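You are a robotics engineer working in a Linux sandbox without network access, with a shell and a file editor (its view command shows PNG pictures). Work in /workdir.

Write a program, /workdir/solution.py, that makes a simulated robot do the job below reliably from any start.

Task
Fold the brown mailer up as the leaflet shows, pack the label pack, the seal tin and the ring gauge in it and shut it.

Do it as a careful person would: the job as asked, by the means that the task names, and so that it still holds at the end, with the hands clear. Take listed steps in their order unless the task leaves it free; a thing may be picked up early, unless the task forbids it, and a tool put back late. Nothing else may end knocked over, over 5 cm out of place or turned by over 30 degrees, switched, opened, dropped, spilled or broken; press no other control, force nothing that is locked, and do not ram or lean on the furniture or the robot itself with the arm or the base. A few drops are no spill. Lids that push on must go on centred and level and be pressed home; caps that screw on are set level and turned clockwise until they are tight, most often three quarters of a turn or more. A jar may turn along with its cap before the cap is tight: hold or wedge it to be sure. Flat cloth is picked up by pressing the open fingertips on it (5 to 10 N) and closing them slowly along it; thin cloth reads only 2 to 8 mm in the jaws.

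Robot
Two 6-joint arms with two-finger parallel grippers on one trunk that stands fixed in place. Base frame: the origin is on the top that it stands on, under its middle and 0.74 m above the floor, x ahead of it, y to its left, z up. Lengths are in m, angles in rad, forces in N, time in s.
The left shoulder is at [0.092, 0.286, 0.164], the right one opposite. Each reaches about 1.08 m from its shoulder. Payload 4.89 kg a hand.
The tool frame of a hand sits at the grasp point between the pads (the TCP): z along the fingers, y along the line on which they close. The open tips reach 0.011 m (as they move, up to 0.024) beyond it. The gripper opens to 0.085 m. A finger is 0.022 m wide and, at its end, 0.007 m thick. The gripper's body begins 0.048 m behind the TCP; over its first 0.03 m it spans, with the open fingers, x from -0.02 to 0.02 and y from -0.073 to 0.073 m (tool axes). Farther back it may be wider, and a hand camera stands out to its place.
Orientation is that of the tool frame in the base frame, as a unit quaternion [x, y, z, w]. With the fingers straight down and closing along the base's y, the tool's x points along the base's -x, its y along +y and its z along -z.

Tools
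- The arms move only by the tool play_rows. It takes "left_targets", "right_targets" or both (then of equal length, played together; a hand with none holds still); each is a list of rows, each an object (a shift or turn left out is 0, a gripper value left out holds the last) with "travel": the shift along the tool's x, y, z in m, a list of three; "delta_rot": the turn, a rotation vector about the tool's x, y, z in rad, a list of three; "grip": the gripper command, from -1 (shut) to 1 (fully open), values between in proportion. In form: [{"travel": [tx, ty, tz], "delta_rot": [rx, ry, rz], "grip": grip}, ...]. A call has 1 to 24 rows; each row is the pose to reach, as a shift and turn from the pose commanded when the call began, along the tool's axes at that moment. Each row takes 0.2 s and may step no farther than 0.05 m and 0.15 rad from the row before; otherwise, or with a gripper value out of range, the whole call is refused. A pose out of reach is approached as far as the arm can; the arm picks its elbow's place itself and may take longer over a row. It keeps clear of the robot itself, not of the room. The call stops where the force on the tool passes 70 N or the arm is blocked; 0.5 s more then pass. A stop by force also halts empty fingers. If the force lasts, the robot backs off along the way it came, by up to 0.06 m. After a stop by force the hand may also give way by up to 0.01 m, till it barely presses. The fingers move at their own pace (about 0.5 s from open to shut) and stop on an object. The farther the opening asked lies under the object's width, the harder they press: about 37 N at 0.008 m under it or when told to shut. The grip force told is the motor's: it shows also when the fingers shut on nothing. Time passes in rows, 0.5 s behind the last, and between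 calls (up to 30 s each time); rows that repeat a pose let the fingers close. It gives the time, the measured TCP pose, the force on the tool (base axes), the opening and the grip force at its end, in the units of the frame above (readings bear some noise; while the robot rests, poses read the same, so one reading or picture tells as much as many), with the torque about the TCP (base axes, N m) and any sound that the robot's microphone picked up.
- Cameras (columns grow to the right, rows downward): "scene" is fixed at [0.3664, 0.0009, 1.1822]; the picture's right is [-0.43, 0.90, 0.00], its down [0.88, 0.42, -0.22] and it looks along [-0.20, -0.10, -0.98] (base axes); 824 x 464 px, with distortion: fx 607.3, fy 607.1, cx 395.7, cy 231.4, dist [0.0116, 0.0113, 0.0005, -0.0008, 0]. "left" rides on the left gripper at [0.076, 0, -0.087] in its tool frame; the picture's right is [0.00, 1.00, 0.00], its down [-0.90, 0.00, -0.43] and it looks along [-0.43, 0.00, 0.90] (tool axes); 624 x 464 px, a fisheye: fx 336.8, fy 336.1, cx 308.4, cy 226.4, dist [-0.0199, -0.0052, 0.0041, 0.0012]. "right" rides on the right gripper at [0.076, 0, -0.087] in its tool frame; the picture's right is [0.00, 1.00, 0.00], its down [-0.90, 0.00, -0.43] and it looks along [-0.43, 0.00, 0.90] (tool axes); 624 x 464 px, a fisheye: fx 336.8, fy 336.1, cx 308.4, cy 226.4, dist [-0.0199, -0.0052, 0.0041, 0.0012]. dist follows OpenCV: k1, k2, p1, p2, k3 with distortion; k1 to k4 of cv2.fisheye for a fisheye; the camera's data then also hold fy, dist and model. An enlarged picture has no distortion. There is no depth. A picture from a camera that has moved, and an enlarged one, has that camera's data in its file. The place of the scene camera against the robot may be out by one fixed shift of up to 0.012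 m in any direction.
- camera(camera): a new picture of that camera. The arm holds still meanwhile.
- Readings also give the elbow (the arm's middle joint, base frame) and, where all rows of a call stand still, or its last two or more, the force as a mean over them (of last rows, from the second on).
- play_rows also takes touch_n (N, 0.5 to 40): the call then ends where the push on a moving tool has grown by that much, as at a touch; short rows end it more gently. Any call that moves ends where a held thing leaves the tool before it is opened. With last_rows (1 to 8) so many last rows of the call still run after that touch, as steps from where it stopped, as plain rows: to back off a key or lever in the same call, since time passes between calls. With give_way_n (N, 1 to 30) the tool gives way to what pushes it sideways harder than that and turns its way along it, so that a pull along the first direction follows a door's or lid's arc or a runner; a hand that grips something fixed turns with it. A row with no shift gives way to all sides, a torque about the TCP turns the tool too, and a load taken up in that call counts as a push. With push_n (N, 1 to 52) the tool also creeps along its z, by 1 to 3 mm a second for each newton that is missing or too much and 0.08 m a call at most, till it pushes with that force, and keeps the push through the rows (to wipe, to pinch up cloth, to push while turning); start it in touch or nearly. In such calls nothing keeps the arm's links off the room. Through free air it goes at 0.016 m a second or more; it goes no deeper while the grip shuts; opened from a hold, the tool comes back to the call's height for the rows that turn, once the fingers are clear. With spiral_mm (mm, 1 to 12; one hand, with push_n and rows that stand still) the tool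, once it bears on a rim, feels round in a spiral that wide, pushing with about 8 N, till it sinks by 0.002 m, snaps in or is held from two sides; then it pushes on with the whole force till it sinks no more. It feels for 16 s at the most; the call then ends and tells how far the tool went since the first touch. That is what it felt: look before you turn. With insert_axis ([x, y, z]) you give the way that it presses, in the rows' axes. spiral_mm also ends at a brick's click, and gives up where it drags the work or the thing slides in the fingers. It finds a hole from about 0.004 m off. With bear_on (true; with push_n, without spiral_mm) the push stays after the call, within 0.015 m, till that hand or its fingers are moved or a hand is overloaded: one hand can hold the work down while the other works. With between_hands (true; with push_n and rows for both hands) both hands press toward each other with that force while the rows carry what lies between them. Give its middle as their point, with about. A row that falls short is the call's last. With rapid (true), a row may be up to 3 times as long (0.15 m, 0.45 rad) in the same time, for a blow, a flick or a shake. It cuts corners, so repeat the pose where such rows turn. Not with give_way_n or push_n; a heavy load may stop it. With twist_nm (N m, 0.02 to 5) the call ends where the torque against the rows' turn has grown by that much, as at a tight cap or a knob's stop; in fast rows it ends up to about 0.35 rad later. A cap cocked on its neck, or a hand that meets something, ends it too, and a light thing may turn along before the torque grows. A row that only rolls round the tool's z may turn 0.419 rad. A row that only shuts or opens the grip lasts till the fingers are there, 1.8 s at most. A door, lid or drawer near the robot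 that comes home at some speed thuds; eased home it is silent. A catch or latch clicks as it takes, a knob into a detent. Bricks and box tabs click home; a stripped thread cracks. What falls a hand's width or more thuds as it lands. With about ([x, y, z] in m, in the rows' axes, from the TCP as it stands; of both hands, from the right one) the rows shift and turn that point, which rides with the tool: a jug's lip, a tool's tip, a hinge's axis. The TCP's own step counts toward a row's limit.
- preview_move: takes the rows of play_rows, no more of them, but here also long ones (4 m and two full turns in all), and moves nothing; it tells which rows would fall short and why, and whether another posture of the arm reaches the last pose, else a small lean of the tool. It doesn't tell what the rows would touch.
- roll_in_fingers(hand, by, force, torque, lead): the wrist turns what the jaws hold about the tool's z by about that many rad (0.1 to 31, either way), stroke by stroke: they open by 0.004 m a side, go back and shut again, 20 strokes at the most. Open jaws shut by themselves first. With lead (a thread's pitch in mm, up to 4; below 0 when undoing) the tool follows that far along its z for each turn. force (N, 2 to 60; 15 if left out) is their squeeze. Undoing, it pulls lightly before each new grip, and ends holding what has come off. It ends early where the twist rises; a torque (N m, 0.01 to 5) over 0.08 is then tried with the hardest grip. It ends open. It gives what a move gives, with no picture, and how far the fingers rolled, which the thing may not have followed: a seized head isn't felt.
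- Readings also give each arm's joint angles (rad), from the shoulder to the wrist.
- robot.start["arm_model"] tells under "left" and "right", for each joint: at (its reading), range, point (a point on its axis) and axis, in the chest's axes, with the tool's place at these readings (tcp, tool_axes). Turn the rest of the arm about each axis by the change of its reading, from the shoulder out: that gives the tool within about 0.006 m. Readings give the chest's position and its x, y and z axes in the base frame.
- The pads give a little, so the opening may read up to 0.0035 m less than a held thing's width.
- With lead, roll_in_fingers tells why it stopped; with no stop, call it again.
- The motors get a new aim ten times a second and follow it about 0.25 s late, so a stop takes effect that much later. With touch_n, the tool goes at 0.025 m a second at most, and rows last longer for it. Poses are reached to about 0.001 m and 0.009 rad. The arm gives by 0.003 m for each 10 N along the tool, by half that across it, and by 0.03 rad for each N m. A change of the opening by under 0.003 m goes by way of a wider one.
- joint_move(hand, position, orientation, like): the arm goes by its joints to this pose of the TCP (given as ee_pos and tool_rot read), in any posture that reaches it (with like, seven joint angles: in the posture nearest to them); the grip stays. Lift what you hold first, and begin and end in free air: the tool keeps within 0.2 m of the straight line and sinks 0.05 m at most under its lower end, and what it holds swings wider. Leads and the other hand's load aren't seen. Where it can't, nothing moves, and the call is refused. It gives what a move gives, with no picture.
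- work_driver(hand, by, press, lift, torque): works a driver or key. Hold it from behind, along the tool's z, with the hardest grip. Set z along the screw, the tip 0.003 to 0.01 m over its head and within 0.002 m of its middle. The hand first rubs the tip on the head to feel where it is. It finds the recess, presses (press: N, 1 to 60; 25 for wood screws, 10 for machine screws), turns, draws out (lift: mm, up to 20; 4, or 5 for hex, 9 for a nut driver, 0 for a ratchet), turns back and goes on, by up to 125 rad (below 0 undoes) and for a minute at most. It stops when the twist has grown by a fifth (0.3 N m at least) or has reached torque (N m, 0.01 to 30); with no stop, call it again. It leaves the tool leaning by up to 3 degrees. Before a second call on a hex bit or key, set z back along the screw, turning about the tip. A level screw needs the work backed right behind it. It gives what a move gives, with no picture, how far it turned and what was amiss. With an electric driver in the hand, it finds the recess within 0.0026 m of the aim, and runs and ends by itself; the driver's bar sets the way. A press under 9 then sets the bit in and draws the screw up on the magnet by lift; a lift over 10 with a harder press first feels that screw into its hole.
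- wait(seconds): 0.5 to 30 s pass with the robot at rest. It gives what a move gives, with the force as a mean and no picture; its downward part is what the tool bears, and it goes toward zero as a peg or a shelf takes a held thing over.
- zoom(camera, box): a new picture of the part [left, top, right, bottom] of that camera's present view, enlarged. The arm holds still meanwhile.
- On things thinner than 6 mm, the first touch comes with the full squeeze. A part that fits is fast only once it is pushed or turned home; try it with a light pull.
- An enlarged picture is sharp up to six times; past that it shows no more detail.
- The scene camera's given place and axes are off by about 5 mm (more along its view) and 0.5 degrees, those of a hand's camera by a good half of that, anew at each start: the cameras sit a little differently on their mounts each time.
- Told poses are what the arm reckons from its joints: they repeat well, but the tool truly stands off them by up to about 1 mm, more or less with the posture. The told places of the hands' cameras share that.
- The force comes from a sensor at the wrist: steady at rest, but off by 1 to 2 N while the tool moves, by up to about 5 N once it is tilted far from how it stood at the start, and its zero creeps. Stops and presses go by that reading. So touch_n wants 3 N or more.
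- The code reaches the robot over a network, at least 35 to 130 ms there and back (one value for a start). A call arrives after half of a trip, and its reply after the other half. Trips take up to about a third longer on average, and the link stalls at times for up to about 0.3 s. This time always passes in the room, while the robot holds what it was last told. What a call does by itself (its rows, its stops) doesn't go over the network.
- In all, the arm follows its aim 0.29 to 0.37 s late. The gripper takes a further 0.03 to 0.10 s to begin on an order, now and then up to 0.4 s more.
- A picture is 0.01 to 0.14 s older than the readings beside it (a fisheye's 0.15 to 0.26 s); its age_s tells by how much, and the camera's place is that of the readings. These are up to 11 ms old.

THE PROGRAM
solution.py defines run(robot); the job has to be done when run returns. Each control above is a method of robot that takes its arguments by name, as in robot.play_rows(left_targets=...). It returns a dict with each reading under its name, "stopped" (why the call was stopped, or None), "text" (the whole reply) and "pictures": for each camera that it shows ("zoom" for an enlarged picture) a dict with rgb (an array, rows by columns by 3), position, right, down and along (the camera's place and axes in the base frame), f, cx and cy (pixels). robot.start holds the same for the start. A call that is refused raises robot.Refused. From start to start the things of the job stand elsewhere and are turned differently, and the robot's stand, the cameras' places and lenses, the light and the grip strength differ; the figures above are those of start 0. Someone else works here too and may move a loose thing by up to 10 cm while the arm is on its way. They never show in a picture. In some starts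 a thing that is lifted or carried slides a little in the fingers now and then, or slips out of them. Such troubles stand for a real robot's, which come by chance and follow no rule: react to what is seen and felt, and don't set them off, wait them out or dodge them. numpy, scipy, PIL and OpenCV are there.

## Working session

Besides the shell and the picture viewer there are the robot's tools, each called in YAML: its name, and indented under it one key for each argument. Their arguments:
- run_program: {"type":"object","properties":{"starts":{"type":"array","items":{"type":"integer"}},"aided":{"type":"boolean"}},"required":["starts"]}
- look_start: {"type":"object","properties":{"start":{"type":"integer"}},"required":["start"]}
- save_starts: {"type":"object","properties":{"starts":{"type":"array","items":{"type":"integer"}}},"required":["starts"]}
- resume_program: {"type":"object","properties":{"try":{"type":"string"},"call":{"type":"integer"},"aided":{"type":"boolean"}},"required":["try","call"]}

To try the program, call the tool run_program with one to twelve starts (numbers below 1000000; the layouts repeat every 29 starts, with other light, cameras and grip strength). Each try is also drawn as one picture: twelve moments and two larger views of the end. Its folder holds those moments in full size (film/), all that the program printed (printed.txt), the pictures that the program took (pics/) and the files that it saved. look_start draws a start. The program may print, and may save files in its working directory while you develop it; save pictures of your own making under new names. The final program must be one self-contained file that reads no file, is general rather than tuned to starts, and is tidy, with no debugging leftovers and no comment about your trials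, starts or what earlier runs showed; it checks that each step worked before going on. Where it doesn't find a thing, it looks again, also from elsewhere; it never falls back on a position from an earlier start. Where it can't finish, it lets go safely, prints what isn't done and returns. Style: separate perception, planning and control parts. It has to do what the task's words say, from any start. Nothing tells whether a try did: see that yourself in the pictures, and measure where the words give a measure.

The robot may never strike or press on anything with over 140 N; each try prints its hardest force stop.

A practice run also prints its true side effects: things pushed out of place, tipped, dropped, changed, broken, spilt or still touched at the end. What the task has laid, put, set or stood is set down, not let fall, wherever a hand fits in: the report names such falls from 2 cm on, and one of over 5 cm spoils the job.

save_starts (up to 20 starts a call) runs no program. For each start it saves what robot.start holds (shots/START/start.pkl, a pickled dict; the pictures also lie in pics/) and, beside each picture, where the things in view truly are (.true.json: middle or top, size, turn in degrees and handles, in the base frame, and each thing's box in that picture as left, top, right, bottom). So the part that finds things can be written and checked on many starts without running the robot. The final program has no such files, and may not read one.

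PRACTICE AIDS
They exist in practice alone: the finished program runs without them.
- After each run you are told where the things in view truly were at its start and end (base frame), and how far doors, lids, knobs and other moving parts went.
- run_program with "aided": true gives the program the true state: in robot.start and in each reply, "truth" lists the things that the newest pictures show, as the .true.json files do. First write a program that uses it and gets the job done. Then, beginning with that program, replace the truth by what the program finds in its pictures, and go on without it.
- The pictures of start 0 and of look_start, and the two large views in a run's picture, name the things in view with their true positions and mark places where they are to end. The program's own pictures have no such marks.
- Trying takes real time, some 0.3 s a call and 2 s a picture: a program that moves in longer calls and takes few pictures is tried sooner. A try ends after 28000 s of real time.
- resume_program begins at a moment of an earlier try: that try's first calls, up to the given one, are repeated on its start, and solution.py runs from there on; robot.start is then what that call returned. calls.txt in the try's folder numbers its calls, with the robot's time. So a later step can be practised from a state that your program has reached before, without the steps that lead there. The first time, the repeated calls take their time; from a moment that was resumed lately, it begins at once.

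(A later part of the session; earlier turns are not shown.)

```bash
cd /workdir && cat src/c_plan.py
```

```text
# ======================================================================================
# Planning
# ======================================================================================

ROOMY = 6.0  # more slack than this is no better
# One pose of a stroke: the tool's rotations to choose from (box frame), the TCP's place and an extra
# cost for each, the opening, the creases' angles then, and the panels that the fingers may touch.
Key = namedtuple('Key', 'rotations places cost opening angles touching')


def segment_gaps(a, b, c, d):
    """Distances between the segments a-b and c-d."""
    def dot(p, q):
        return np.einsum('...i,...i', p, q)
    u, v, w = b - a, d - c, a - c
    uu, uv, vv, uw, vw = dot(u, u), dot(u, v), dot(v, v), dot(u, w), dot(v, w)
    s = np.clip((uv * vw - vv * uw) / np.maximum(uu * vv - uv * uv, 1e-6), 0, 1)
    t = np.clip((uv * s + vw) / np.maximum(vv, 1e-6), 0, 1)
    s = np.clip((uv * t - uw) / np.maximum(uu, 1e-6), 0, 1)
    return np.linalg.norm(w + s[..., None] * u - t[..., None] * v, axis=-1)


def capsule_gap(mine, theirs):
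    gaps = segment_gaps(mine[0][:, :, None], mine[1][:, :, None], theirs[0][:, None], theirs[1][:, None])
    return (gaps - mine[2][:, None] - theirs[2]).min((1, 2))


def robot_slack(world, hand, points, with_other):
    """Room to spare between an arm and the rest of the robot."""
    starts, ends, radii = mine = arm_capsules(points)
    i, j = OWN_PAIRS
    own = segment_gaps(starts[:, i], ends[:, i], starts[:, j], ends[:, j]) - radii[i] - radii[j]
    theirs = arm_capsules(arm_points(OTHER[hand], world.joints[OTHER[hand]]))
    theirs[2][1:4] += 15  # the robot keeps farther from an upper arm than from a hand
    if with_other:
        theirs = theirs[0].reshape(1, -1, 3), theirs[1].reshape(1, -1, 3), np.tile(theirs[2], len(theirs[0]))
    else:
        theirs = theirs[0][:1, :1], theirs[1][:1, :1], theirs[2][:1]
    return np.min([own.min(1) - 44, (capsule_gap(mine, MAST) - 10) / 2, (capsule_gap(mine, theirs) - 20) / 2], 0)


def room_slack(world, hand, points, opening, angles, touching):
    """Room to spare between an arm and the card, the table and the loose things."""
    spheres = np.vstack([hand_spheres(opening), world.loads.get(hand, np.zeros((0, 4)))])
    from_tip = tip_reach(opening) - spheres[:, 2]
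    axes = np.stack([points['x'], points['y'], points['z']], 1)
    wrist = [points['wrist2'], points['wrist1'], (points['wrist2'] + points['wrist3']) / 2,
             (points['wrist1'] + points['wrist2']) / 2]
    wrist += [points['wrist1'] - back * points['fore'] for back in (55, 110, 165, 220)]
    centres = np.concatenate([spheres[:, :3] @ axes + points['tcp'][:, None], np.stack(wrist, 1)], 1)
    centres = centres.astype(np.float32)
    from_tip = np.append(from_tip, [300] * len(wrist))
    reach = np.append(spheres[:, 3], [48] * len(wrist)) + np.clip(0.1 * from_tip - 4, -2, 8)
    fingers = from_tip < (75 if 'deep' in touching else 40)
    over_table = (centres[..., 0] < world.table_edge + 15 + reach) & ~(fingers & ('table' in touching))
    gaps = np.where(over_table, centres[..., 2], np.inf)
    for name, thing in world.things.items():
        length, width = SIZES[name]
        off = (centres[..., :2] - thing[:2, 3]) @ thing[:2, :2]
        beside = (np.linalg.norm(off, axis=-1) - width / 2 if length == width
                  else (abs(off) - (length / 2, width / 2)).max(-1))
        gap = np.hypot(np.maximum(beside, 0), np.maximum(centres[..., 2] - thing[2, 3] - THING_HEIGHT, 0))
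        gaps = np.minimum(gaps, np.where(fingers & (name in touching), np.inf, gap))
    if world.box is not None:
        limit = (reach + 27).astype(np.float32)
        for name, frame in panel_frames(angles).items():
            back = np.linalg.inv(world.box @ frame).astype(np.float32)
            off = abs(centres @ back[2, :3] + (back[2, 3] - np.float32(CARD / 2)))
            near = np.nonzero((off < limit) & ~(fingers & (name in touching)))
            normals, offsets = EDGES[name]
            beside = (normals @ back[:2, :3] @ centres[near].T + (normals @ back[:2, 3] - offsets)[:, None]).max(0)
            gaps[near] = np.minimum(gaps[near], np.hypot(np.maximum(beside, 0), off[near]) - CARD / 2)
    return np.minimum((gaps - reach).min(1), 25)


def slack(world, hand, joints, opening, angles=None, touching=(), with_other=True):
    """Room to spare for rows of joint angles; below 0 is too near."""
    if len(joints) > 500:
        return np.concatenate([slack(world, hand, part, opening, angles, touching, with_other)
                               for part in np.array_split(joints, 1 + len(joints) // 400)])
    points = arm_points(hand, joints)
    room = robot_slack(world, hand, points, with_other)
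    free = room > 0
    if free.any():
        points = {name: value[free] for name, value in points.items()}
        room[free] = np.minimum(room[free], room_slack(world, hand, points, opening, angles or world.angles, touching))
    return room


def leaning(leans, rolls):
    """Rotations of a downward tool: its wrist leans towards each (X, Y), its x axis points at each roll."""
    rotations = [turn((-y, x, 0), 1) @ turn(UP, roll) for x, y in leans for roll in rolls]
    return np.array(rotations) @ np.diag([1.0, -1, -1])


LEANS = [(x, y) for x in range(-70, 71, 10) for y in range(-70, 71, 10) if np.hypot(x, y) < 73]
ANY_WAY = leaning(LEANS, range(0, 360, 15))


def lean_cost(rotations, lean, weight):
    """Grows as the tool's axis strays from the given lean; weight is the cost at about 30 degrees."""
    return weight * 7.5 * (1 - rotations[:, :, 2] @ leaning([lean], [0])[0][:, 2])


def tip_places(rotations, point, normal, gap=0.0):
    """TCP places at which the shut fingertips stand by gap off a surface, their middle over point."""
    depth = -np.einsum('i,nij,kj->nk', normal, rotations, SHUT_TIP - (0, 0, 24)).min(1)
    return point + (depth + gap)[:, None] * normal - 24 * rotations[:, :, 2]


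def plan_stroke(world, hand, keys, with_other=True):
    """The cheapest smooth chain of poses through the keys: its cost and the poses in the base frame."""
    best, last, layers = np.zeros(1), world.joints[hand][None], []
    for number, key in enumerate(keys):
        poses = world.box @ pose(key.rotations, key.places)
        joints, room = joints_for(hand, poses)
        chosen = np.flatnonzero((room > 0.04) & (key.cost < 30))
        total, came_from = key.cost + 100 * np.clip(0.25 - room, 0, None) ** 2, np.zeros(len(poses), int)
        for part in np.array_split(chosen, 1 + len(chosen) // 200):
            moves = (joints[part] ** 2).sum(1)[:, None] + (last ** 2).sum(1) - 2 * joints[part] @ last.T
            if layers:
                alike = poses[part, :3, :3].reshape(-1, 9) @ layers[-1][0][:, :3, :3].reshape(-1, 9).T
                steps = best + 25 * moves + 1e6 * ((moves > 1.5) | (alike < 1 + 2 * np.cos(np.radians(19))))
            else:
                steps = best + 0.3 * moves
            total[part] += steps.min(1)
            came_from[part] = steps.argmin(1)
        chosen = chosen[total[chosen] < 1e5]
        spare = slack(world, hand, joints[chosen], key.opening, {**world.angles, **key.angles},
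                      key.touching, with_other) if len(chosen) else np.zeros(0)
        chosen, spare = chosen[spare > 0], spare[spare > 0]
        if not len(chosen):
            raise Failed(f'the {hand} hand has no room at pose {number + 1} of {len(keys)}')
        best, last = total[chosen] + 0.3 * np.clip(ROOMY - spare, 0, None) ** 2, joints[chosen]
        layers.append((poses[chosen], came_from[chosen]))
    index, chain = best.argmin(), []
    for poses, came_from in reversed(layers):
        chain.insert(0, poses[index])
        index = came_from[index]
    return best.min(), chain


def plan_fixed(hand, key, panel, scenes, with_other=True):
    """The best of a key's poses for a hand that stays with a panel through the scenes (worlds).
    Returns its cost and its pose in each scene."""
    on_panel = np.linalg.inv(panel_frames(scenes[0].angles)[panel]) @ pose(key.rotations, key.places)
    chosen, cost, last = np.argsort(key.cost), np.array(key.cost, float), None
    for scene in scenes:
        joints, room = joints_for(hand, scene.frame(panel) @ on_panel[chosen])
        moves = ((joints - (scene.joints[hand] if last is None else last)) ** 2).sum(1)
        cost[chosen] += 100 * np.clip(0.25 - room, 0, None) ** 2 + (0.3 * moves if last is None else 0)
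        usable = np.flatnonzero((room > 0.04) & ((moves < 4) | (last is None)))[:2000]
        spare = slack(scene, hand, joints[usable], key.opening, None, key.touching, with_other)
        cost[chosen[usable]] += 0.3 * np.clip(ROOMY - spare, 0, None) ** 2
        chosen, last = chosen[usable[spare > 0]], joints[usable[spare > 0]]
        if not len(chosen):
            raise Failed(f'the {hand} hand has no room at the {panel}')
    best = chosen[cost[chosen].argmin()]
    return cost[best], [scene.frame(panel) @ on_panel[best] for scene in scenes]


def pose_costs(world, hand, poses, opening, touching=(), with_other=True):
    """For each pose, a cost that grows as room gets scarce; infinite where there is none."""
    joints, room = joints_for(hand, poses)
    spare = np.full(len(joints), -1.0)
    if (room > 0.04).any():
        spare[room > 0.04] = slack(world, hand, joints[room > 0.04], opening, None, touching, with_other)
    cost = 100 * np.clip(0.25 - room, 0, None) ** 2 + 0.3 * np.clip(ROOMY - spare, 0, None) ** 2
    return np.where(spare > 0, cost, np.inf)


def plan_travel(world, hand, goal, opening):
    """A way through free air from where the arm is to a pose: legs of (poses, slack along them)."""
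    start = tool_poses(hand, world.joints[hand])[0]
    random = np.random.default_rng(0)
    stops = [start, goal]
    for end in (start, goal):
        stops += [shifted(end, UP * rise - end[:3, 2] * back)
                  for rise in (0, 25, 70, 150, 260) for back in (0, 25, 70, 150) if rise or back]
        stops += [shifted(end, random.normal(0, spread, 3) + UP * spread / 2) for spread in (25, 70) * 25]
    for share in random.random(80):
        stop = between(start, goal, share)
        stops.append(pose(turn(random.normal(0, 1, 3), 15) @ stop[:3, :3],
                          stop[:3, 3] + random.normal((80, 0, 140), 90)))
    joints, room = joints_for(hand, np.array(stops))
    joints[0] = world.joints[hand]
    spare = slack(world, hand, joints, opening)
    usable = np.flatnonzero(((room > 0.04) & (spare > 3)) | (np.arange(len(stops)) < 2))
    joints, spare, places = joints[usable], spare[usable], np.array(stops)[usable, :3, 3]
    lengths = (np.linalg.norm(places[:, None] - places, axis=-1)
               + 120 * np.linalg.norm(joints[:, None] - joints, axis=-1))
    costs, legs = lengths + 60, {}
    for _ in range(400):
        before, route = dijkstra(costs, indices=0, return_predecessors=True)[1], [1]
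        while route[0] > 0:
            route.insert(0, before[route[0]])
        if route[0] < 0:
            break
        fresh = [leg for leg in zip(route, route[1:]) if leg not in legs]
        if not fresh:
            return [legs[leg] for leg in zip(route, route[1:])]
        for i, j in fresh:
            shares = np.linspace(0, 1, int(lengths[i, j] / 6) + 2)
            along = joints[i] + shares[:, None] * (joints[j] - joints[i])
            room = slack(world, hand, along, opening)
            # Keep well clear, except close to an end that is itself tight.
            wanted = np.minimum(min(spare[i], 8) - 0.7 + 0.06 * lengths[i, j] * shares,
                                min(spare[j], 8) - 0.7 + 0.06 * lengths[i, j] * (1 - shares))
            legs[i, j] = tool_poses(hand, along), room
            if (room < np.minimum(wanted, 8)).any():
                # Legs that pass the same spot are likely to fail too.
                spot = legs[i, j][0][room.argmin(), :3, 3]
                costs += (costs > 0) * 120 * np.exp(-(segment_gaps(places[:, None], places, spot, spot) / 35) ** 2)
                costs[i, j] = costs[j, i] = 0
    raise Blocked(f'the {hand} hand finds no way')
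```

```bash
cd /workdir && cat src/c2_keys.py
```

```text
# ---- strokes ----

TIP_CLEAR = 0.3  # a fingertip that catches a flat edge stays this far above the table


def push_key(world, crease, angle, spot, gap=0.0):
    """The shut fingertips on the outer face of a flap folded to angle; spot is on the flat blank.
    They should point at the face, but behind a back ear there may only be room to hook round its end."""
    angles = {crease: angle}
    frame = panel_frames({**world.angles, **angles})[crease]
    normal = -frame[:3, 2]
    along = ANY_WAY.transpose(0, 2, 1) @ normal
    give = 2.5 * along ** 2 @ (0.4, 1.0, 0.3)
    places = tip_places(ANY_WAY, apply(frame, (*spot, 0)), normal, gap or -give)
    weight = 15 if 'back ear' in crease and angle < 45 else 60
    cost = weight * np.clip(0.3 + along[:, 2], 0, None) ** 2 + along[:, 1] ** 2 + lean_cost(ANY_WAY, (0, 0), 0.5)
    return Key(ANY_WAY, places, cost, 0, angles, family(crease) + (PANELS[crease].parent,))


def lift_keys(world, crease, edge, outward, folds):
    """An upright fingertip that bears on a flap's free edge and takes it up along its arc."""
    outward = np.array([*outward, 0.0]) / np.hypot(*outward)
    across = np.cross(UP, outward)[:2]
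    heading = np.degrees(np.arctan2(outward[1], outward[0]))
    rotations = leaning([across * lean for lean in range(-20, 21, 5)], (heading, heading + 180))
    level = tip_places(rotations, UP * TIP_CLEAR, UP) + 11 * outward
    keys = []
    for fold in folds:
        frame = panel_frames({**world.angles, crease: fold})[crease]
        sink = np.interp(fold, (36, 60, 90), (0, 12, 18))
        point = apply(frame, (*edge, 0))
        if fold > 90:
            point = point - frame[:3, :3] @ PANELS[crease].out * sink
        else:
            point = point - UP * sink
        keys.append(Key(rotations, level + point, lean_cost(rotations, (0, 0), 8), 0, {crease: fold},
                        family(crease) + ('table',)))
    return keys


def edge_key(world, crease, angle, edge, gap=0.0, overlap=16):
    """The side of the shut fingers against the free edge of a flap that stands off the table."""
    frame = panel_frames({**world.angles, crease: angle})[crease]
    away = PANELS[crease].out
    along = abs(ANY_WAY.transpose(0, 2, 1) @ away)
    half = np.maximum(along[:, :2] @ (11, 5.7), along[:, :2] @ (7, 12.7)) - 1.5 * along[:, 1] ** 2
    places = apply(frame, (*edge, 0)) + (half + gap)[:, None] * away - (24 - overlap) * ANY_WAY[:, :, 2]
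    cost = lean_cost(ANY_WAY, 10 * away[:2], 2) + 60 * np.clip(ANY_WAY[:, :, 2] @ away, 0, None) ** 2
    return Key(ANY_WAY, places, cost, 0, {crease: angle}, family(crease))


def roll_keys(world, side):
    """The fingers raise a side wall, open, roll it over the ears and squeeze it upright.
    The leading finger pushes; the trailing one ends outside and keeps the outer wall up.
    At the end they rise, since the tabs would jam on the floor if the wall were dragged down."""
    sign, outer = SIDES[side], f'{side} outer wall'
    touching = family(outer) + (f'{side} front ear', f'{side} back ear')

    def key(fold, roll, along, opening, thick, beyond=0, lean=0):
        """A spot of the leading finger (thick: from its pad; beyond: from its tip) on the inner wall."""
        first = min(0.8 * roll, 90)
        angles = {outer: fold, f'{side} wall top': first, f'{side} inner wall': roll - first}
        spot = apply(panel_frames(angles)[f'{side} inner wall'], (sign * (167.1 + along), -2, 0))
        rotations = leaning([(sign * lean, y) for y in range(-25, 1, 5)], (90, 270))
        outward = rotations[:, :, 1] * np.sign(sign * rotations[:, :1, 1])
        opening = 95.5 - abs(spot[0]) if opening is None else opening
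        places = (spot + (opening / 2 + thick) * outward + (beyond - tip_reach(opening)) * rotations[:, :, 2]
                  + np.outer(11 * abs(rotations[:, 2, 0]), UP) * (beyond == 0))
        return Key(rotations, places, lean_cost(rotations, (sign * lean, -5), 3), opening, angles,
                   touching + ('deep',) * (roll > 130))
    start = world.angles[outer]
    keys = [key(start, 0, 64, 0, 30, 28, 15)._replace(touching=())]
    keys += [key(fold, 0, 64, opening, 10.5, 26, lean) for fold, opening, lean in zip(
        np.linspace(start, 90, 7), (0, 0, 0, 16, 32, 48, 64), (15, 15, 15, 10, 5, 0, 0))]
    keys += [key(90, roll, along, 64, thick) for roll, along, thick in (
        (20, 44, 10), (40, 44, 6), (65, 45, 5), (90, 47, 3), (105, 48, 0))]
    return keys + [key(90, roll, along, None, 0)
                   for roll, along in ((120, 50), (140, 56), (156, 58), (168, 53), (180, 46))]


def shut_keys(world, sign):
    """The open fingers astride the lid's front edge: the rear one brings the lid down, and the front one
    folds the tuck flap in, so that it enters behind the front wall. The hand leans to its own side (sign)."""
    def key(lid, tuck, on_lid, on_tuck=None, lean=0, opening=0, gaps=(0, 0)):
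        angles = {'lid': lid, 'tuck flap': tuck}
        frames = panel_frames({**world.angles, **angles})
        rear = apply(frames['lid'], (0, 233 - on_lid, -gaps[0]))
        span = opening * turn((1, 0, 0), -lean) @ (0, -1, 0)
        if on_tuck:
            span = apply(frames['tuck flap'], (0, 233 + on_tuck, -gaps[1])) - rear
        opening = np.linalg.norm(span)
        y, x = span / opening, np.array([1.0, 0, 0])
        rotations = np.array([turn(y, tilt) @ np.column_stack([x * flip, y * flip, np.cross(x, y)])
                              for tilt in range(-25, 26, 5) for flip in (1, -1)])
        z = rotations[:, :, 2]
        places = rear + span / 2 - tip_reach(opening) * z - 11 * abs(z[:, :1]) * np.cross(x, y)
        return Key(rotations, places, 30 * (z[:, 0] + 0.34 * sign) ** 2, opening, angles, ('lid', 'tuck flap'))
    start, rest = world.angles['lid'], world.angles['tuck flap']
    return ([key(start, rest, -10, 36, gaps=(11, 6)), key(start, 80, 12, 37, gaps=(7, 0))]
            + [key(max(lid, start), tuck, on_lid, on_tuck) for lid, tuck, on_lid, on_tuck in (
                (8, 82, 17, 39), (22, 84, 25, 40), (36, 88, 32, 40), (50, 96, 38, 40), (50, 110, 38, 38),
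                (50, 124, 38, 36), (57, 123, 38, 35), (64, 118, 38, 32), (68, 114, 38, 30))]
            + [key(lid, tuck, 36, lean=lean, opening=opening) for lid, tuck, lean, opening in (
                (69, 101, -17, 50), (72, 98, -3, 66), (80, 93, 0, 70), (87, 90, 0, 70), (93, 90, 0, 70))])


# ---- holding, carrying, looking ----

def plan_hold(hand, spot, lean, scenes, with_other=False):
    """The shut fingertips on a part of the blank that lies flat."""
    flat = [name for name, frame in panel_frames(scenes[0].angles).items() if frame[2, 2] > 0.99]
    places = tip_places(ANY_WAY, np.array([*spot, CARD]), UP)
    cost = lean_cost(ANY_WAY, lean, 3) + 30 * np.clip(0.8 + ANY_WAY[:, 2, 2], 0, None)
    return plan_fixed(hand, Key(ANY_WAY, places, cost, 0, {}, (*flat, 'table')), 'floor', scenes, with_other)[1][0]


def plan_rim_hold(world, hand):
    """The shut fingertips on the top of a side wall, just outside the lid's way."""
    sign = world.sign(hand)
    rotations = leaning([(sign * x, y) for x in (5, 10, 15, 20) for y in range(-20, 21, 10)], (0, 180))
    places = (sign * 99.0, -5, 70.5) - 24 * rotations[:, :, 2]
    key = Key(rotations, places, lean_cost(rotations, (sign * 12, 0), 2), 0, {},
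              family(f'{world.side(hand)} outer wall'))
    return plan_fixed(hand, key, 'floor', [world.imagine(angles={'lid': lid}) for lid in (0, 25, 52)])[1][0]


def plan_pinch(hand, panel, scenes, spots, with_other=True):
    """The fingers either side of the front wall or the tuck flap, from its free edge: a pose for each scene."""
    sign, frame = scenes[-1].sign(hand), panel_frames(scenes[0].angles)[panel]
    depth, crease = (-88, 'front wall') if panel == 'front wall' else (262, 'back wall')
    upright = leaning([(x, 0) for x in range(-40, 41, 10)], (0, 180))
    rotations = np.tile(frame[:3, :3] @ folded(crease, -90)[:3, :3] @ upright, (len(spots), 1, 1))
    tips = np.repeat(apply(frame, [(sign * x, depth, CARD / 2) for x in spots]), len(upright), 0)
    cost = np.tile(lean_cost(upright, (0, 0), 1), len(spots))
    key = Key(rotations, tips - 24 * rotations[:, :, 2], cost, 20, {}, (panel,))
    return plan_fixed(hand, key, panel, scenes, with_other)[1]


Carry = namedtuple('Carry', 'cost hand pick place grasp')


def grasp_pose(name, lean, flip):
    """The tool in a thing's frame: across its width, the wrist leaning along its length."""
    rotation = leaning([(lean, 0)], (flip,))[0]
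    height = 5 + 11 * abs(rotation[2, 0])
    return pose(rotation, UP * (height - 5 * rotation[2, 2]) - (tip_reach(SIZES[name][1]) - 5) * rotation[:, 2])


def above(at, rise):
    """A pose over another, drawn back a little along the tool."""
    return shifted(at, rise * UP - 0.3 * rise * at[..., :3, 2])


def pick_opening(world, name):
    return SIZES[name][1] + 12 if world.is_packed(name) else MAX_OPENING - 3


def plan_carry(world, hand, name, targets):
    """The cheapest grasp that suits both where a thing lies and one of the targets (frames for it)."""
    length, width = SIZES[name]
    lying = world.things[name] @ pose([turn(UP, yaw) for yaw in range(0, 360, 15 if length == width else 180)])
    beneath = [other for other, at in world.things.items() if apart(at, world.things[name])[0] < 45]
    best = Carry(np.inf, hand, None, None, None)
    for lean, flip in itertools.product(range(0, 41, 5), (0, 180)):
        grasp = grasp_pose(name, lean, flip)
        picks, places = lying @ grasp, targets @ grasp
        cost = sum(pose_costs(world, hand, shifted(picks, rise * UP), pick_opening(world, name),
                              ('table', 'floor', *beneath)) for rise in (0, 45))
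        if np.isfinite(cost).any():
            more = sum(pose_costs(world, hand, above(places, rise), width + 12, ('table', 'floor', *SIZES))
                       for rise in (0, 25, 55))
            swing = ((joints_for(hand, picks)[0][:, None] - joints_for(hand, places)[0]) ** 2).sum(-1)
            total = cost[:, None] + more + 0.2 * swing + lean / 20
            i, j = np.unravel_index(total.argmin(), total.shape)
            if total[i, j] < best.cost:
                best = Carry(total[i, j], hand, picks[i], places[j], grasp)
    return best


def swung_aside(hand):
    """Poses in which an idle arm points in various directions, high over the table."""
    return tool_poses(hand, np.radians([(pan, 8, 78, 86, 90, 0) for pan in (0, -25, -50, -75, -100, 20)]))


def plan_view(world, hand, target, heading, height, distance, roll=0):
    """A pose whose camera looks at a point from about this heading (base frame), angle of height and distance.
    The point lies above the fingers in the picture; roll 0 has the picture upright."""
    views, costs = [], []
    for turned, raised, rolled in itertools.product(range(-30, 31, 10), range(-10, 21, 5), range(-180, 180, 15)):
        level = turn(UP, heading + turned) @ np.array([[0.0, 0, -1], [1, 0, 0], [0, -1, 0]])
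        axes = level @ turn((1, 0, 0), -(height + raised)) @ turn(UP, rolled)
        views.append(pose(axes @ turn((1, 0, 0), -6), target - distance * axes[:, 2]))
        off = (rolled - roll + 180) % 360 - 180
        costs.append((turned / 15) ** 2 + (raised / 8) ** 2 + (off / 40) ** 2)
    poses = np.array(views) @ np.linalg.inv(CAMERA_MOUNT)
    swing = ((joints_for(hand, poses)[0] - world.joints[hand]) ** 2).sum(1)
    costs = np.array(costs) + 0.1 * swing + 8 * (1 + poses[:, 2, 2])
    best = np.argsort(costs)[:900]
    costs = costs[best] + 3 * pose_costs(world, hand, poses[best], MAX_OPENING, with_other=False)
    if not np.isfinite(costs).any():
        raise Failed(f'the {hand} camera has no room')
    return poses[best[costs.argmin()]]


# ---- where to work ----

def flat_distance(boxes, points):
    """How far points on the table are from the flat blank, at the nearest of several places of it."""
    local = np.array([apply(np.linalg.inv(box), points)[:, :2] for box in boxes])
    return np.min([(local @ normals.T - offsets).max(-1) for normals, offsets in EDGES.values()], (0, 1))


def way_through(places):
    return [between(a, b, share) for a, b in zip(places, places[1:]) for share in np.linspace(0, 1, 12)]


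def in_the_way(world, places):
    """The things that the flat blank would meet if it slid through these places."""
    return [name for name in world.things if flat_distance(
        way_through(places), apply(world.things[name], thing_spheres(name)[:, :3])).min() < 22]


def plan_places(world):
    """Where to raise the lid, far enough ahead for it to clear the mast, and where to do the rest:
    about midway between the arms, and on the table by a good margin."""
    if world.table_edge < 340:
        raise Failed('the table has no room for the mailer')
    x = min(np.clip(world.table_edge - 55, 320, 370), world.table_edge - 36)
    options = [(flat_pose(max(x, 353), y, 90), flat_pose(x, y, 90)) for y in (0, -20, 20, -40, 40)]
    return min(options[:5 if x > 335 else 3], key=lambda places: len(in_the_way(world, [world.box, *places])))


def free_spots(world, name, places):
    """Frames for a thing on the table, near it but clear of the blank's way, the arms and the other things."""
    here = world.things[name][:3, 3]
    spots = np.array([(x, y, 0.0) for x in np.arange(100, world.table_edge - 60, 20)[:18]
                      for y in range(-460, 461, 20)])
    free = flat_distance(way_through(places), spots) > SIZES[name][0] / 2 + 35
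    for hand in HANDS:
        free &= np.linalg.norm((spots - SHOULDER * MIRROR[hand])[:, :2], axis=1) > 225
    for other, at in world.things.items():
        free &= (other == name) | (np.linalg.norm(spots - at[:3, 3], axis=1) > 105)
    spots = spots[free][np.argsort(np.linalg.norm(spots[free] - here, axis=1))[:4]]
    if not len(spots):
        raise Failed(f'there is no free place for the {name}')
    return np.array([pose(turn(UP, yaw), spot) for spot in spots for yaw in range(0, 360, 30)])
```

```bash
cd /workdir && cat src/b_perception.py
```

```text
# ======================================================================================
# Perception
# ======================================================================================

# Colours are told by two ratios that hardly change with shade: warmth, log(R / B), and greenness, log(G / sqrt(R B)).
TINTS = np.array([(1, -0.5), (0, 1), (-1, -0.5)], np.float32)
TABLE_TINT = (-0.30, 0.12)
CARD_WARMTH = 0.29  # halfway between the card and the floor of the room
IS_CARD, IS_TABLE, IS_BLUE, IS_RED, IS_GREY, IS_EDGE = range(6)


def soft(value):
    """From 0 to 1 as the value goes from -1 to 1."""
    return np.clip(0.5 + value / 2, 0, 1)


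def grid(*axes):
    return np.stack(np.meshgrid(*axes, indexing='ij'), -1).reshape(-1, len(axes))


def robot_spheres(world):
    """Both arms and the mast as spheres in the base frame."""
    spheres, capsules = [], [(MAST[0][0], MAST[1][0], MAST[2])]
    for hand in HANDS:
        starts, ends, radii = arm_capsules(arm_points(hand, world.joints[hand]))
        capsules.append((starts[0, :8], ends[0, :8], radii[:8] + 6))
        own = hand_spheres(world.opening[hand])
        spheres.append([*SHOULDER[:2] * MIRROR[hand][:2], 10, 78])
        spheres.append(np.column_stack([apply(tool_poses(hand, world.joints[hand])[0], own[:, :3]), own[:, 3] + 2]))
    for starts, ends, radii in capsules:
        for start, end, radius in zip(starts, ends, radii):
            spheres.append(np.linspace((*start, radius), (*end, radius), int(np.linalg.norm(end - start) / 20) + 2))
    return np.vstack(spheres)


class View:
    """A picture from a hand's fisheye camera."""

    def __init__(self, hand, picture, world):
        axes = np.stack([picture[name] for name in ('right', 'down', 'along')], 1)
        self.hand = hand
        self.told = self.camera = pose(Rotation.from_matrix(axes).as_matrix(), 1000 * np.array(picture['position']))
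        self.focal, self.centre = np.array([picture['f'], picture['fy']]), np.array([picture['cx'], picture['cy']])
        self.bend = [*picture['dist'][::-1], 1]
        self.rgb = cv2.GaussianBlur(picture['rgb'].astype(np.float32), (0, 0), 0.7) + 4
        self.size = np.array(self.rgb.shape[1::-1])
        self.depth = self.free_depth(robot_spheres(world))
        self.tints = np.log(self.rgb) @ TINTS
        self.kinds = self.layers = None

    def free_depth(self, spheres):
        """For each block of 4 x 4 pixels, how far the camera sees before the robot is in the way."""
        columns, rows = (np.arange(1.5, extent, 4) for extent in self.size)
        flat = (grid(rows, columns)[:, ::-1] - self.centre) / self.focal
        radius, angles = np.linalg.norm(flat, axis=1), np.linspace(0, 1.4, 60)
        angle = np.interp(radius, angles * np.polyval(self.bend, angles ** 2), angles)
        rays = np.column_stack([flat * (np.sin(angle) / np.maximum(radius, 1e-6))[:, None], np.cos(angle)])
        depth = np.where((angle < 1.05) & (flat[:, 1] < 0.54), 1e4, 0).astype(np.float32)  # corners and palm
        for centre, size in zip(apply(np.linalg.inv(self.told), spheres[:, :3]), spheres[:, 3]):
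            distance = np.linalg.norm(centre)
            if distance > size + 25:
                hit = rays @ centre > np.sqrt(distance ** 2 - size ** 2)
                depth[hit] = np.minimum(depth[hit], distance - size)
        return cv2.erode(depth.reshape(len(rows), len(columns)), np.ones((3, 3)), borderValue=0)

    def balance(self, cast):
        """Take the camera's colour cast off, and grade how much each pixel looks like each kind of surface."""
        warmth, green = np.moveaxis(self.tints - cast.astype(np.float32), -1, 0)
        red, blue = soft((-0.12 - green) / 0.08) * soft(warmth / 0.1), soft((-warmth / 2 - green - 0.17) / 0.08)
        slopes = [cv2.Sobel(np.log(self.rgb), -1, *order) / 8 for order in ((1, 0), (0, 1))]
        slope = np.hypot(*slopes).max(-1)
        self.kinds = np.stack([
            soft((warmth - CARD_WARMTH) / 0.08) * (1 - red),
            soft((-0.15 - warmth) / 0.08) * soft((green - 0.05) / 0.04),
            blue, red, soft((0.19 - abs(warmth - 0.03)) / 0.08) * soft((0.07 - abs(green)) / 0.04),
            slope / (slope + 0.06)], -1)
        # Red less blue mixes linearly across a blurred edge, and is positive only on card.
        redness = self.rgb[..., 0] - np.exp(CARD_WARMTH + cast[0]) * self.rgb[..., 2]
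        self.layers = np.stack([redness, self.rgb.mean(-1), self.kinds[..., IS_CARD]], -1).astype(np.float32)

    def project(self, points, camera=None):
        camera = self.camera if camera is None else camera
        local = (points - camera[:3, 3]) @ camera[:3, :3]
        radius = np.maximum(np.hypot(local[..., 0], local[..., 1]), 1e-6)
        angle = np.minimum(np.arctan2(radius, local[..., 2]), 1.4)
        return self.centre + self.focal * local[..., :2] * (angle * np.polyval(self.bend, angle ** 2) / radius)[..., None]

    def find(self, points):
        """The row and column of each point, and whether it is in view past the robot."""
        column, row = np.moveaxis(np.clip(self.project(points), 0, self.size - 1).round().astype(int), -1, 0)
        return row, column, self.depth[row // 4, column // 4] > np.linalg.norm(points - self.camera[:3, 3], axis=-1)

    def edge_evidence(self, edges, reach):
        """For each edge and each shift across it by up to reach pixels: how much the picture looks like that edge."""
        shifts = np.arange(-reach - 3, reach + 4)
        spots = (edges.pixel[:, None] + shifts[:, None] * edges.across[:, None]).astype(np.float32)
        along = (edges.across[:, None, ::-1] * (1, -1)).astype(np.float32)
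        profile = sum(cv2.remap(self.layers, spots + step * along, None, cv2.INTER_LINEAR,
                                borderMode=cv2.BORDER_REPLICATE) for step in (-1.5, 0, 1.5)) / 3
        redness, light, card = np.moveaxis(profile, -1, 0)
        level = light[:, 2:-4] + light[:, 4:-2]
        outline = np.maximum(redness[:, 2:-4] - redness[:, 4:-2], 0) / level * (1 - card[:, 6:])
        inner = abs(light[:, 2:-4] - light[:, 4:-2]) / level
        step = np.where(edges.outline[:, None], outline, inner) * card[:, :-6]
        return step / (step + np.where(edges.outline, 0.025, 0.08)[:, None])


# ---- what the card should look like ----

def blank_rim():
    """Points along the panels' outlines, without the thumb notch and the tabs: panel number, place, normal."""
    rim = []
    for number, (name, panel) in enumerate(PANELS.items()):
        for start, end, normal in zip(panel.outline, np.roll(panel.outline, -1, 0), EDGES[name][0]):
            count = max(1, round(np.linalg.norm(end - start) / 6))
            for x, y in np.linspace(start, end, 2 * count + 1)[1::2]:
                if not (abs(x) < 14 and y < -120 or abs(x) > 230 and 17 < abs(y) < 42):
                    rim.append((number, (x, y, 0), (*normal, 0)))
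    return [np.array(column) for column in zip(*rim)]


RIM_PANEL, RIM_PLACE, RIM_NORMAL = blank_rim()
# Edges in a view: on which panel and where, their pixels and outward directions there,
# and whether they stand against the background (outline) or against other card.
Edges = namedtuple('Edges', 'panel place pixel across outline')


def placed_panels(box, angles):
    return box @ np.array(list(panel_frames(angles).values()))


def on_panels(frames, panel, place):
    return np.einsum('nij,nj->ni', frames[panel, :3, :3], place) + frames[panel, :3, 3]


def card_depth(frames, eye, points):
    """How far from the eye the ray through each point first meets the card."""
    shares = np.full(len(points), np.inf)
    for back, (normals, offsets) in zip(np.linalg.inv(frames), EDGES.values()):
        start, ray = apply(back, eye), (points - eye) @ back[:3, :3].T
        for face in (0, CARD):
            share = (face - start[2]) / np.where(ray[:, 2] == 0, 1e-9, ray[:, 2])
            inside = ((start[:2] + share[:, None] * ray[:, :2]) @ normals.T < offsets).all(1) & (share > 0)
            shares = np.where(inside, np.minimum(shares, share), shares)
    return shares * np.linalg.norm(points - eye, axis=1)


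def visible_edges(view, frames, panels=PANELS):
    """The edges of these panels that should show in a view."""
    chosen = np.isin(RIM_PANEL, [number for number, name in enumerate(PANELS) if name in panels])
    panel, place, eye = RIM_PANEL[chosen], RIM_PLACE[chosen], view.camera[:3, 3]
    out, face = np.einsum('nij,nj->ni', frames[panel, :3, :3], RIM_NORMAL[chosen]), frames[panel, :3, 2]
    ray = on_panels(frames, panel, place + UP * CARD / 2) - eye
    across = np.cross(ray, np.cross(out, face))
    across *= np.sign((across * out).sum(1))[:, None] / np.linalg.norm(across, axis=1)[:, None]
    place = place + np.outer((across * face).sum(1) > 0, UP * CARD)
    points = on_panels(frames, panel, place)
    depths = card_depth(frames, eye, np.vstack([points - across, points + 4 * across]))
    before, beyond = depths.reshape(2, -1) - np.linalg.norm(points - eye, axis=1)
    shows = (before > -12) & (beyond > 10) & view.find(points)[2] & view.find(points + 4 * across)[2]
    pixel = view.project(points)
    along = view.project(points + np.cross(out, face)) - pixel
    normal = along[:, ::-1] * (1, -1) / np.linalg.norm(along, axis=1)[:, None]
    normal *= np.sign((normal * (view.project(points + across) - pixel)).sum(1))[:, None]
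    return Edges(*(column[shows] for column in (panel, place, pixel, normal, np.isinf(beyond))))


def match_edges(view, edges, reach):
    """The pixel near each edge where the picture shows it best, and how well."""
    evidence = view.edge_evidence(edges, reach + 1)
    shifts = np.arange(-reach, reach + 1)
    before, here, after = evidence[:, :-2], evidence[:, 1:-1], evidence[:, 2:]
    peaks = here * ((here >= before) & (here >= after))
    best = np.arange(len(peaks)), (peaks * (1 - 0.4 * (shifts / reach) ** 2)).argmax(1)
    fine = (after - before)[best] / 2 / np.maximum((2 * here - before - after)[best], 1e-6)
    return edges.pixel + (shifts[best[1]] + np.clip(fine, -0.5, 0.5))[:, None] * edges.across, peaks[best]


def robust_step(misses, weights, state, spread, scale):
    """One Gauss-Newton step that ignores outliers, for a state that is expected within spread of zero."""
    here = misses(state)
    slopes = np.column_stack([(misses(state + 0.01 * unit) - here) / 0.01 for unit in np.eye(len(state))])
    step = np.zeros(len(state))
    for _ in range(6):
        trust = weights / (1 + ((here + slopes @ step) / scale) ** 2) ** 2
        step = -np.linalg.solve(slopes.T * trust @ slopes + np.diag(spread ** -2.0),
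                                slopes.T * trust @ here + state / spread ** 2)
    return state + step


# Probes are points in an object's frame, each with a kind of surface that should (weight > 0) or should not be there.
Probes = namedtuple('Probes', 'points kind weight')


def join_probes(*groups):
    """Probes from groups of (points, kind, weight of the whole group)."""
    return Probes(np.vstack([points for points, _, _ in groups]),
                  np.concatenate([[kind] * len(points) for points, kind, _ in groups]).astype(int),
                  np.concatenate([[weight / max(len(points), 1)] * len(points) for points, _, weight in groups]))


def probe_scores(view, probes, frames):
    """For each frame of the object, how well the probes fit (-1 to 1), and the share of them that is in view."""
    results = []
    for part in np.array_split(frames, 1 + len(frames) * len(probes.points) // 200000):
        row, column, seen = view.find(probes.points @ part[:, :3, :3].transpose(0, 2, 1) + part[:, None, :3, 3])
        fit = (2 * view.kinds[row, column, probes.kind] - 1) * seen
        results.append(np.stack([fit @ probes.weight, seen @ abs(probes.weight)]))
    return np.concatenate(results, 1) / abs(probes.weight).sum()


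def frames_around(frame, reach, step, turn_reach=0, turn_step=1):
    shifts = np.arange(-reach, reach + 0.01, step)
    places = np.pad(grid(shifts, shifts), ((0, 0), (0, 1))) + frame[:3, 3]
    spins = np.array([turn(UP, yaw) @ frame[:3, :3] for yaw in np.arange(-turn_reach, turn_reach + 0.01, turn_step)])
    return pose(spins[:, None], places).reshape(-1, 4, 4)


def box_probes(view, box, angles, margin):
    """Card inside the mailer's outline and none outside it, each by a margin."""
    frames, eye = placed_panels(box, angles), view.camera[:3, 3]
    inside, outside = (on_panels(frames, RIM_PANEL, RIM_PLACE + way * margin * RIM_NORMAL) for way in (-1, 1))
    free = np.flatnonzero(np.isinf(card_depth(frames, eye, outside)))[::max(1, int(margin / 3))]
    back = np.linalg.inv(box)
    return join_probes((apply(back, inside[free]), IS_CARD, 1), (apply(back, outside[free]), IS_CARD, -1))


# ---- what the things should look like ----

def thing_rim(name, inset, height=THING_HEIGHT):
    """Points round a thing, inside its outline by inset."""
    length, width = SIZES[name]
    if length == width:
        flat = np.exp(1j * np.radians(np.arange(0, 360, 12))) * (width / 2 - inset)
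    else:
        corners = np.array(rectangle(-1, 1, -1, 1)) * (length / 2 - inset, width / 2 - inset) @ (1, 1j)
        flat = np.concatenate([np.linspace(a, b, 10)[1:-1] for a, b in zip(corners, np.roll(corners, -1))])
    return np.column_stack([flat.real, flat.imag, np.full(len(flat), height)])


def thing_probes(name, eye, margin):
    """A thing's own colour just inside its outline as seen from the eye (in its frame), and not just outside it."""
    top, foot = thing_rim(name, -margin), thing_rim(name, -margin, 0)
    near = ((top - thing_rim(name, 0)) * (eye - top)).sum(1) > 0
    outside = np.where(near[:, None], foot, top)
    if name == 'label pack':
        inside = np.vstack([thing_rim(name, 2), thing_rim(name, 2, 3)[near]])
        return join_probes((inside, IS_BLUE, 1), (outside, IS_BLUE, -1))
    if name == 'seal tin':
        return join_probes((thing_rim(name, 1.8), IS_RED, 1), (outside, IS_RED, -1))
    band = np.vstack([thing_rim(name, 3), thing_rim(name, 8)])
    return join_probes((band, IS_GREY, 1), (top, IS_GREY, -0.7), (thing_rim(name, 5.7), IS_EDGE, -0.8),
                       (thing_rim(name, 0), IS_EDGE, 0.6), (thing_rim(name, 11.5), IS_EDGE, 0.5))


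class Eyes:
    """Measures in the pictures of the hands' cameras and enters the results in the world."""

    def __init__(self, robot, arms, world):
        self.robot, self.arms, self.world = robot, arms, world
        self.casts, self.mounts = {}, {hand: np.eye(4) for hand in HANDS}

    def shoot(self, hand):
        self.arms.wait(0.5)
        return self.develop(hand, self.arms.note(self.robot.camera(camera=hand))['pictures'][hand])

    def develop(self, hand, picture):
        """A camera's first picture, which shows much of the table, tells its colour cast."""
        view = View(hand, picture, self.world)
        if hand not in self.casts:
            row, column, seen = view.find(grid(np.arange(0, 260, 10), np.arange(-600, 600, 10), [0]))
            tints = view.tints[row[seen], column[seen]]
            self.casts[hand] = np.median(tints[tints[:, 0] < np.percentile(tints[:, 0], 50)], 0) - TABLE_TINT
        view.camera = view.told @ self.mounts[hand]
        view.balance(self.casts[hand])
        return view

    def find_table_edge(self, views):
        """The table's front edge runs along y; it is where the table's colour ends."""
        xs, ys = np.arange(150, 760, 2), np.arange(-520, 521, 10)
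        votes = np.zeros(len(xs))
        for view in views:
            row, column, seen = view.find(grid(xs, ys, [0]))
            kinds = view.kinds[row, column]
            votes += (seen * (2 * kinds[:, IS_TABLE] + kinds[:, IS_CARD] - 1)).reshape(len(xs), -1).sum(1)
        self.world.table_edge = float(xs[np.cumsum(votes).argmax()])

    def scan_box(self, views, frames, margin):
        """The frames for the mailer, the most likely first."""
        world = self.world
        probes = [box_probes(view, frames[len(frames) // 2], world.angles, margin) for view in views]
        return frames[np.argsort(-sum(probe_scores(*pair, frames)[0] for pair in zip(views, probes)))]

    def search_box(self, views, around, reach, turn_reach):
        rough = self.scan_box(views, frames_around(around, reach, 16, turn_reach, 8), 16)
        near = np.concatenate([frames_around(frame, 12, 4, 6, 2) for frame in rough[:4]])
        self.world.box = self.scan_box(views, near, 6)[0]

    def fit_box(self, views, spreads, with_mounts=False):
        """Fit the mailer's place and its creases' angles, each expected within a spread, to the edges in the views;
        if asked, also how the cameras sit. Returns the share of the outline that is found where it should be."""
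        world, creases = self.world, list(spreads)
        box, angles, mounts = world.box, dict(world.angles), dict(self.mounts)
        spread = np.array([20, 20, 10, *spreads.values()] + [1.8, 1.8, 4, 0.18, 0.18, 0.18] * 2 * with_mounts)

        def model(state):
            bent = {**angles, **{name: angles[name] + change for name, change in zip(creases, state[3:])}}
            moves = state[-12:].reshape(2, 6) if with_mounts else np.zeros((2, 6))
            return box @ flat_pose(*state[:3]), bent, {
                hand: mounts[hand] @ pose(turn(move[3:], 1), move[:3]) for hand, move in zip(HANDS, moves)}

        def misses(state):
            place, bent, cameras = model(state)
            frames = placed_panels(place, bent)
            return np.concatenate([
                ((view.project(on_panels(frames, edges.panel, edges.place), view.told @ cameras[view.hand]) - pixel)
                 * edges.across).sum(1) for view, edges, pixel, _ in matches])
        state = np.zeros(len(spread))
        for reach, scale in ((10, 8), (8, 5), (6, 4), (4, 3), (3, 2), (3, 2)):
            frames = placed_panels(world.box, world.angles)
            shown = [(view, visible_edges(view, frames)) for view in views]
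            matches = [(view, edges, *match_edges(view, edges, reach)) for view, edges in shown if len(edges.panel)]
            if not matches:
                return 0.0
            outline = np.concatenate([edges.outline for _, edges, _, _ in matches])
            quality = np.concatenate([match[3] for match in matches])
            state = robust_step(misses, quality ** 2 * np.where(outline, 0.5, 0.2), state, spread, scale)
            world.box, world.angles, self.mounts = model(state)
            for view in views:
                view.camera = view.told @ self.mounts[view.hand]
        return ((abs(misses(state)) < 2) & (quality > 0.35))[outline].sum() / max(outline.sum(), 40)

    def find_mailer(self, views):
        self.search_box(views, flat_pose(220, 0, 0), 320, 180)
        return self.fit_box(views, {}) > 0.4

    def calibrate(self, views):
        return self.fit_box(views, {}, True) > 0.7

    def scan_crease(self, views, crease):
        """Find the angle at which the edges of a flap show best; the expected one is preferred.
        A side wall is tried both flat and rolled over."""
        world, names = self.world, family(crease)[:3 if 'outer' in crease else 1]
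        options = np.arange(-6, 118, 3.0)[:, None]
        if 'outer' in crease:
            options = [(fold, 0.45 * roll, 0.55 * roll) for fold in range(0, 91, 5) for roll in (0, 110, 145, 180)]
        expected = np.array([world.angles[name] for name in names])

        def score(angles):
            frames = placed_panels(world.box, {**world.angles, **dict(zip(names, angles))})
            shown = [(view, visible_edges(view, frames, family(crease))) for view in views]
            return (sum((view.edge_evidence(edges, 2).max(1) - 0.35).sum() for view, edges in shown if len(edges.panel))
                    - min(((angles - expected) ** 2).mean() / 36, 6))
        world.angles.update(zip(names, max([expected, *options], key=score)))

    def track(self, views, creases):
        """Follow the mailer and the creases that have just been worked; search if they are not where expected."""
        world = self.world
        creases = [name for name in creases if name not in world.locked]
        spreads = {name: 12 if name in creases else 2.5 for name in PANELS
                   if PANELS[name].parent and 'top' not in name and name not in world.locked}
        expected, results = (world.box, world.angles), []
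        for reach, turn_reach in ((0, 0), (16, 8), (128, 48)):
            world.box, world.angles = expected[0], dict(expected[1])
            if reach:
                self.search_box(views, world.box, reach, turn_reach)
            for crease in creases:
                self.scan_crease(views, crease)
            results.append((self.fit_box(views, spreads), world.box, world.angles))
            if results[-1][0] > 0.8:
                break
        self.share, box, angles = max(results, key=lambda result: result[0])
        world.box, world.angles = (box, angles) if self.share > 0.5 else expected
        return self.share > 0.72

    def resting(self, name, frames):
        """The frames, each at the height at which the thing would lie there: on the table, in the box, on the pile."""
        world, places = self.world, frames[:, :3, 3] * (1, 1, 0)
        heights = CARD * (abs(apply(np.linalg.inv(world.box), places)) < (90, 56, 1)).all(1)
        for other in itertools.takewhile(name.__ne__, SIZES):
            if other in world.things:
                over = (abs(apply(np.linalg.inv(world.things[other]), places)[:, :2]) < np.array(SIZES[other]) / 2).all(1)
                heights = np.maximum(heights, over * (world.things[other][2, 3] + THING_HEIGHT))
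        return pose(frames[:, :3, :3], places + np.outer(heights, UP))

    def thing_scores(self, view, name, frames, margin):
        """How well a thing would fit the view at each of some frames that lie close together."""
        world, eye, frame = self.world, view.camera[:3, 3], frames[len(frames) // 2]
        probes = thing_probes(name, apply(np.linalg.inv(frame), eye), margin)
        points = apply(frame, probes.points)
        shows = card_depth(placed_panels(world.box, world.angles), eye, points) > np.linalg.norm(points - eye, axis=1) - 8
        if not shows.any():
            return np.zeros(len(frames))
        return probe_scores(view, Probes(*(column[shows] for column in probes)), frames)[0] * np.sqrt(shows.mean())

    def spot_thing(self, views, name, places):
        """Look for a thing at these places; enter it in the world and return its score if it is there."""
        is_round, found = SIZES[name][0] == SIZES[name][1], []
        spins = np.array([turn(UP, yaw) for yaw in range(0, 180, 180 if is_round else 20)])
        frames = self.resting(name, pose(spins[:, None], places).reshape(-1, 4, 4))
        rough = Probes(*(column[::2] for column in thing_probes(name, 1e4 * UP, 9)))
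        for view in views:
            scores = probe_scores(view, rough, frames)[0]
            for _ in range(3):
                frame = frames[scores.argmax()]
                scores[np.linalg.norm(frames[:, :3, 3] - frame[:3, 3], axis=1) < 20] = -1
                for margin, search in ((5, (12, 2, 12, 3)), (3, (3, 1, 3, 1))):
                    near = frames_around(frame, *search[:2 if is_round else 4])
                    frame = near[self.thing_scores(view, name, near, margin).argmax()]
                found.append((sorted(self.thing_scores(each, name, frame[None], 4)[0] for each in views), frame))
        scores, frame = max(found, key=lambda candidate: sum(candidate[0][-3:]))
        self.last = scores
        if scores[-1] > 0.45:
            self.world.things[name] = frame
        return scores[-1] > 0.45

    def find_things(self, views, names):
        places = grid(np.arange(-60, min(self.world.table_edge, 520), 6), np.arange(-720, 720, 6), [0])
        for name in names:
            self.spot_thing(views, name, places)

    def locate(self, view, name):
        """Measure a thing from close by."""
        return self.spot_thing([view], name, frames_around(self.world.things[name], 120, 4)[:, :3, 3])
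```

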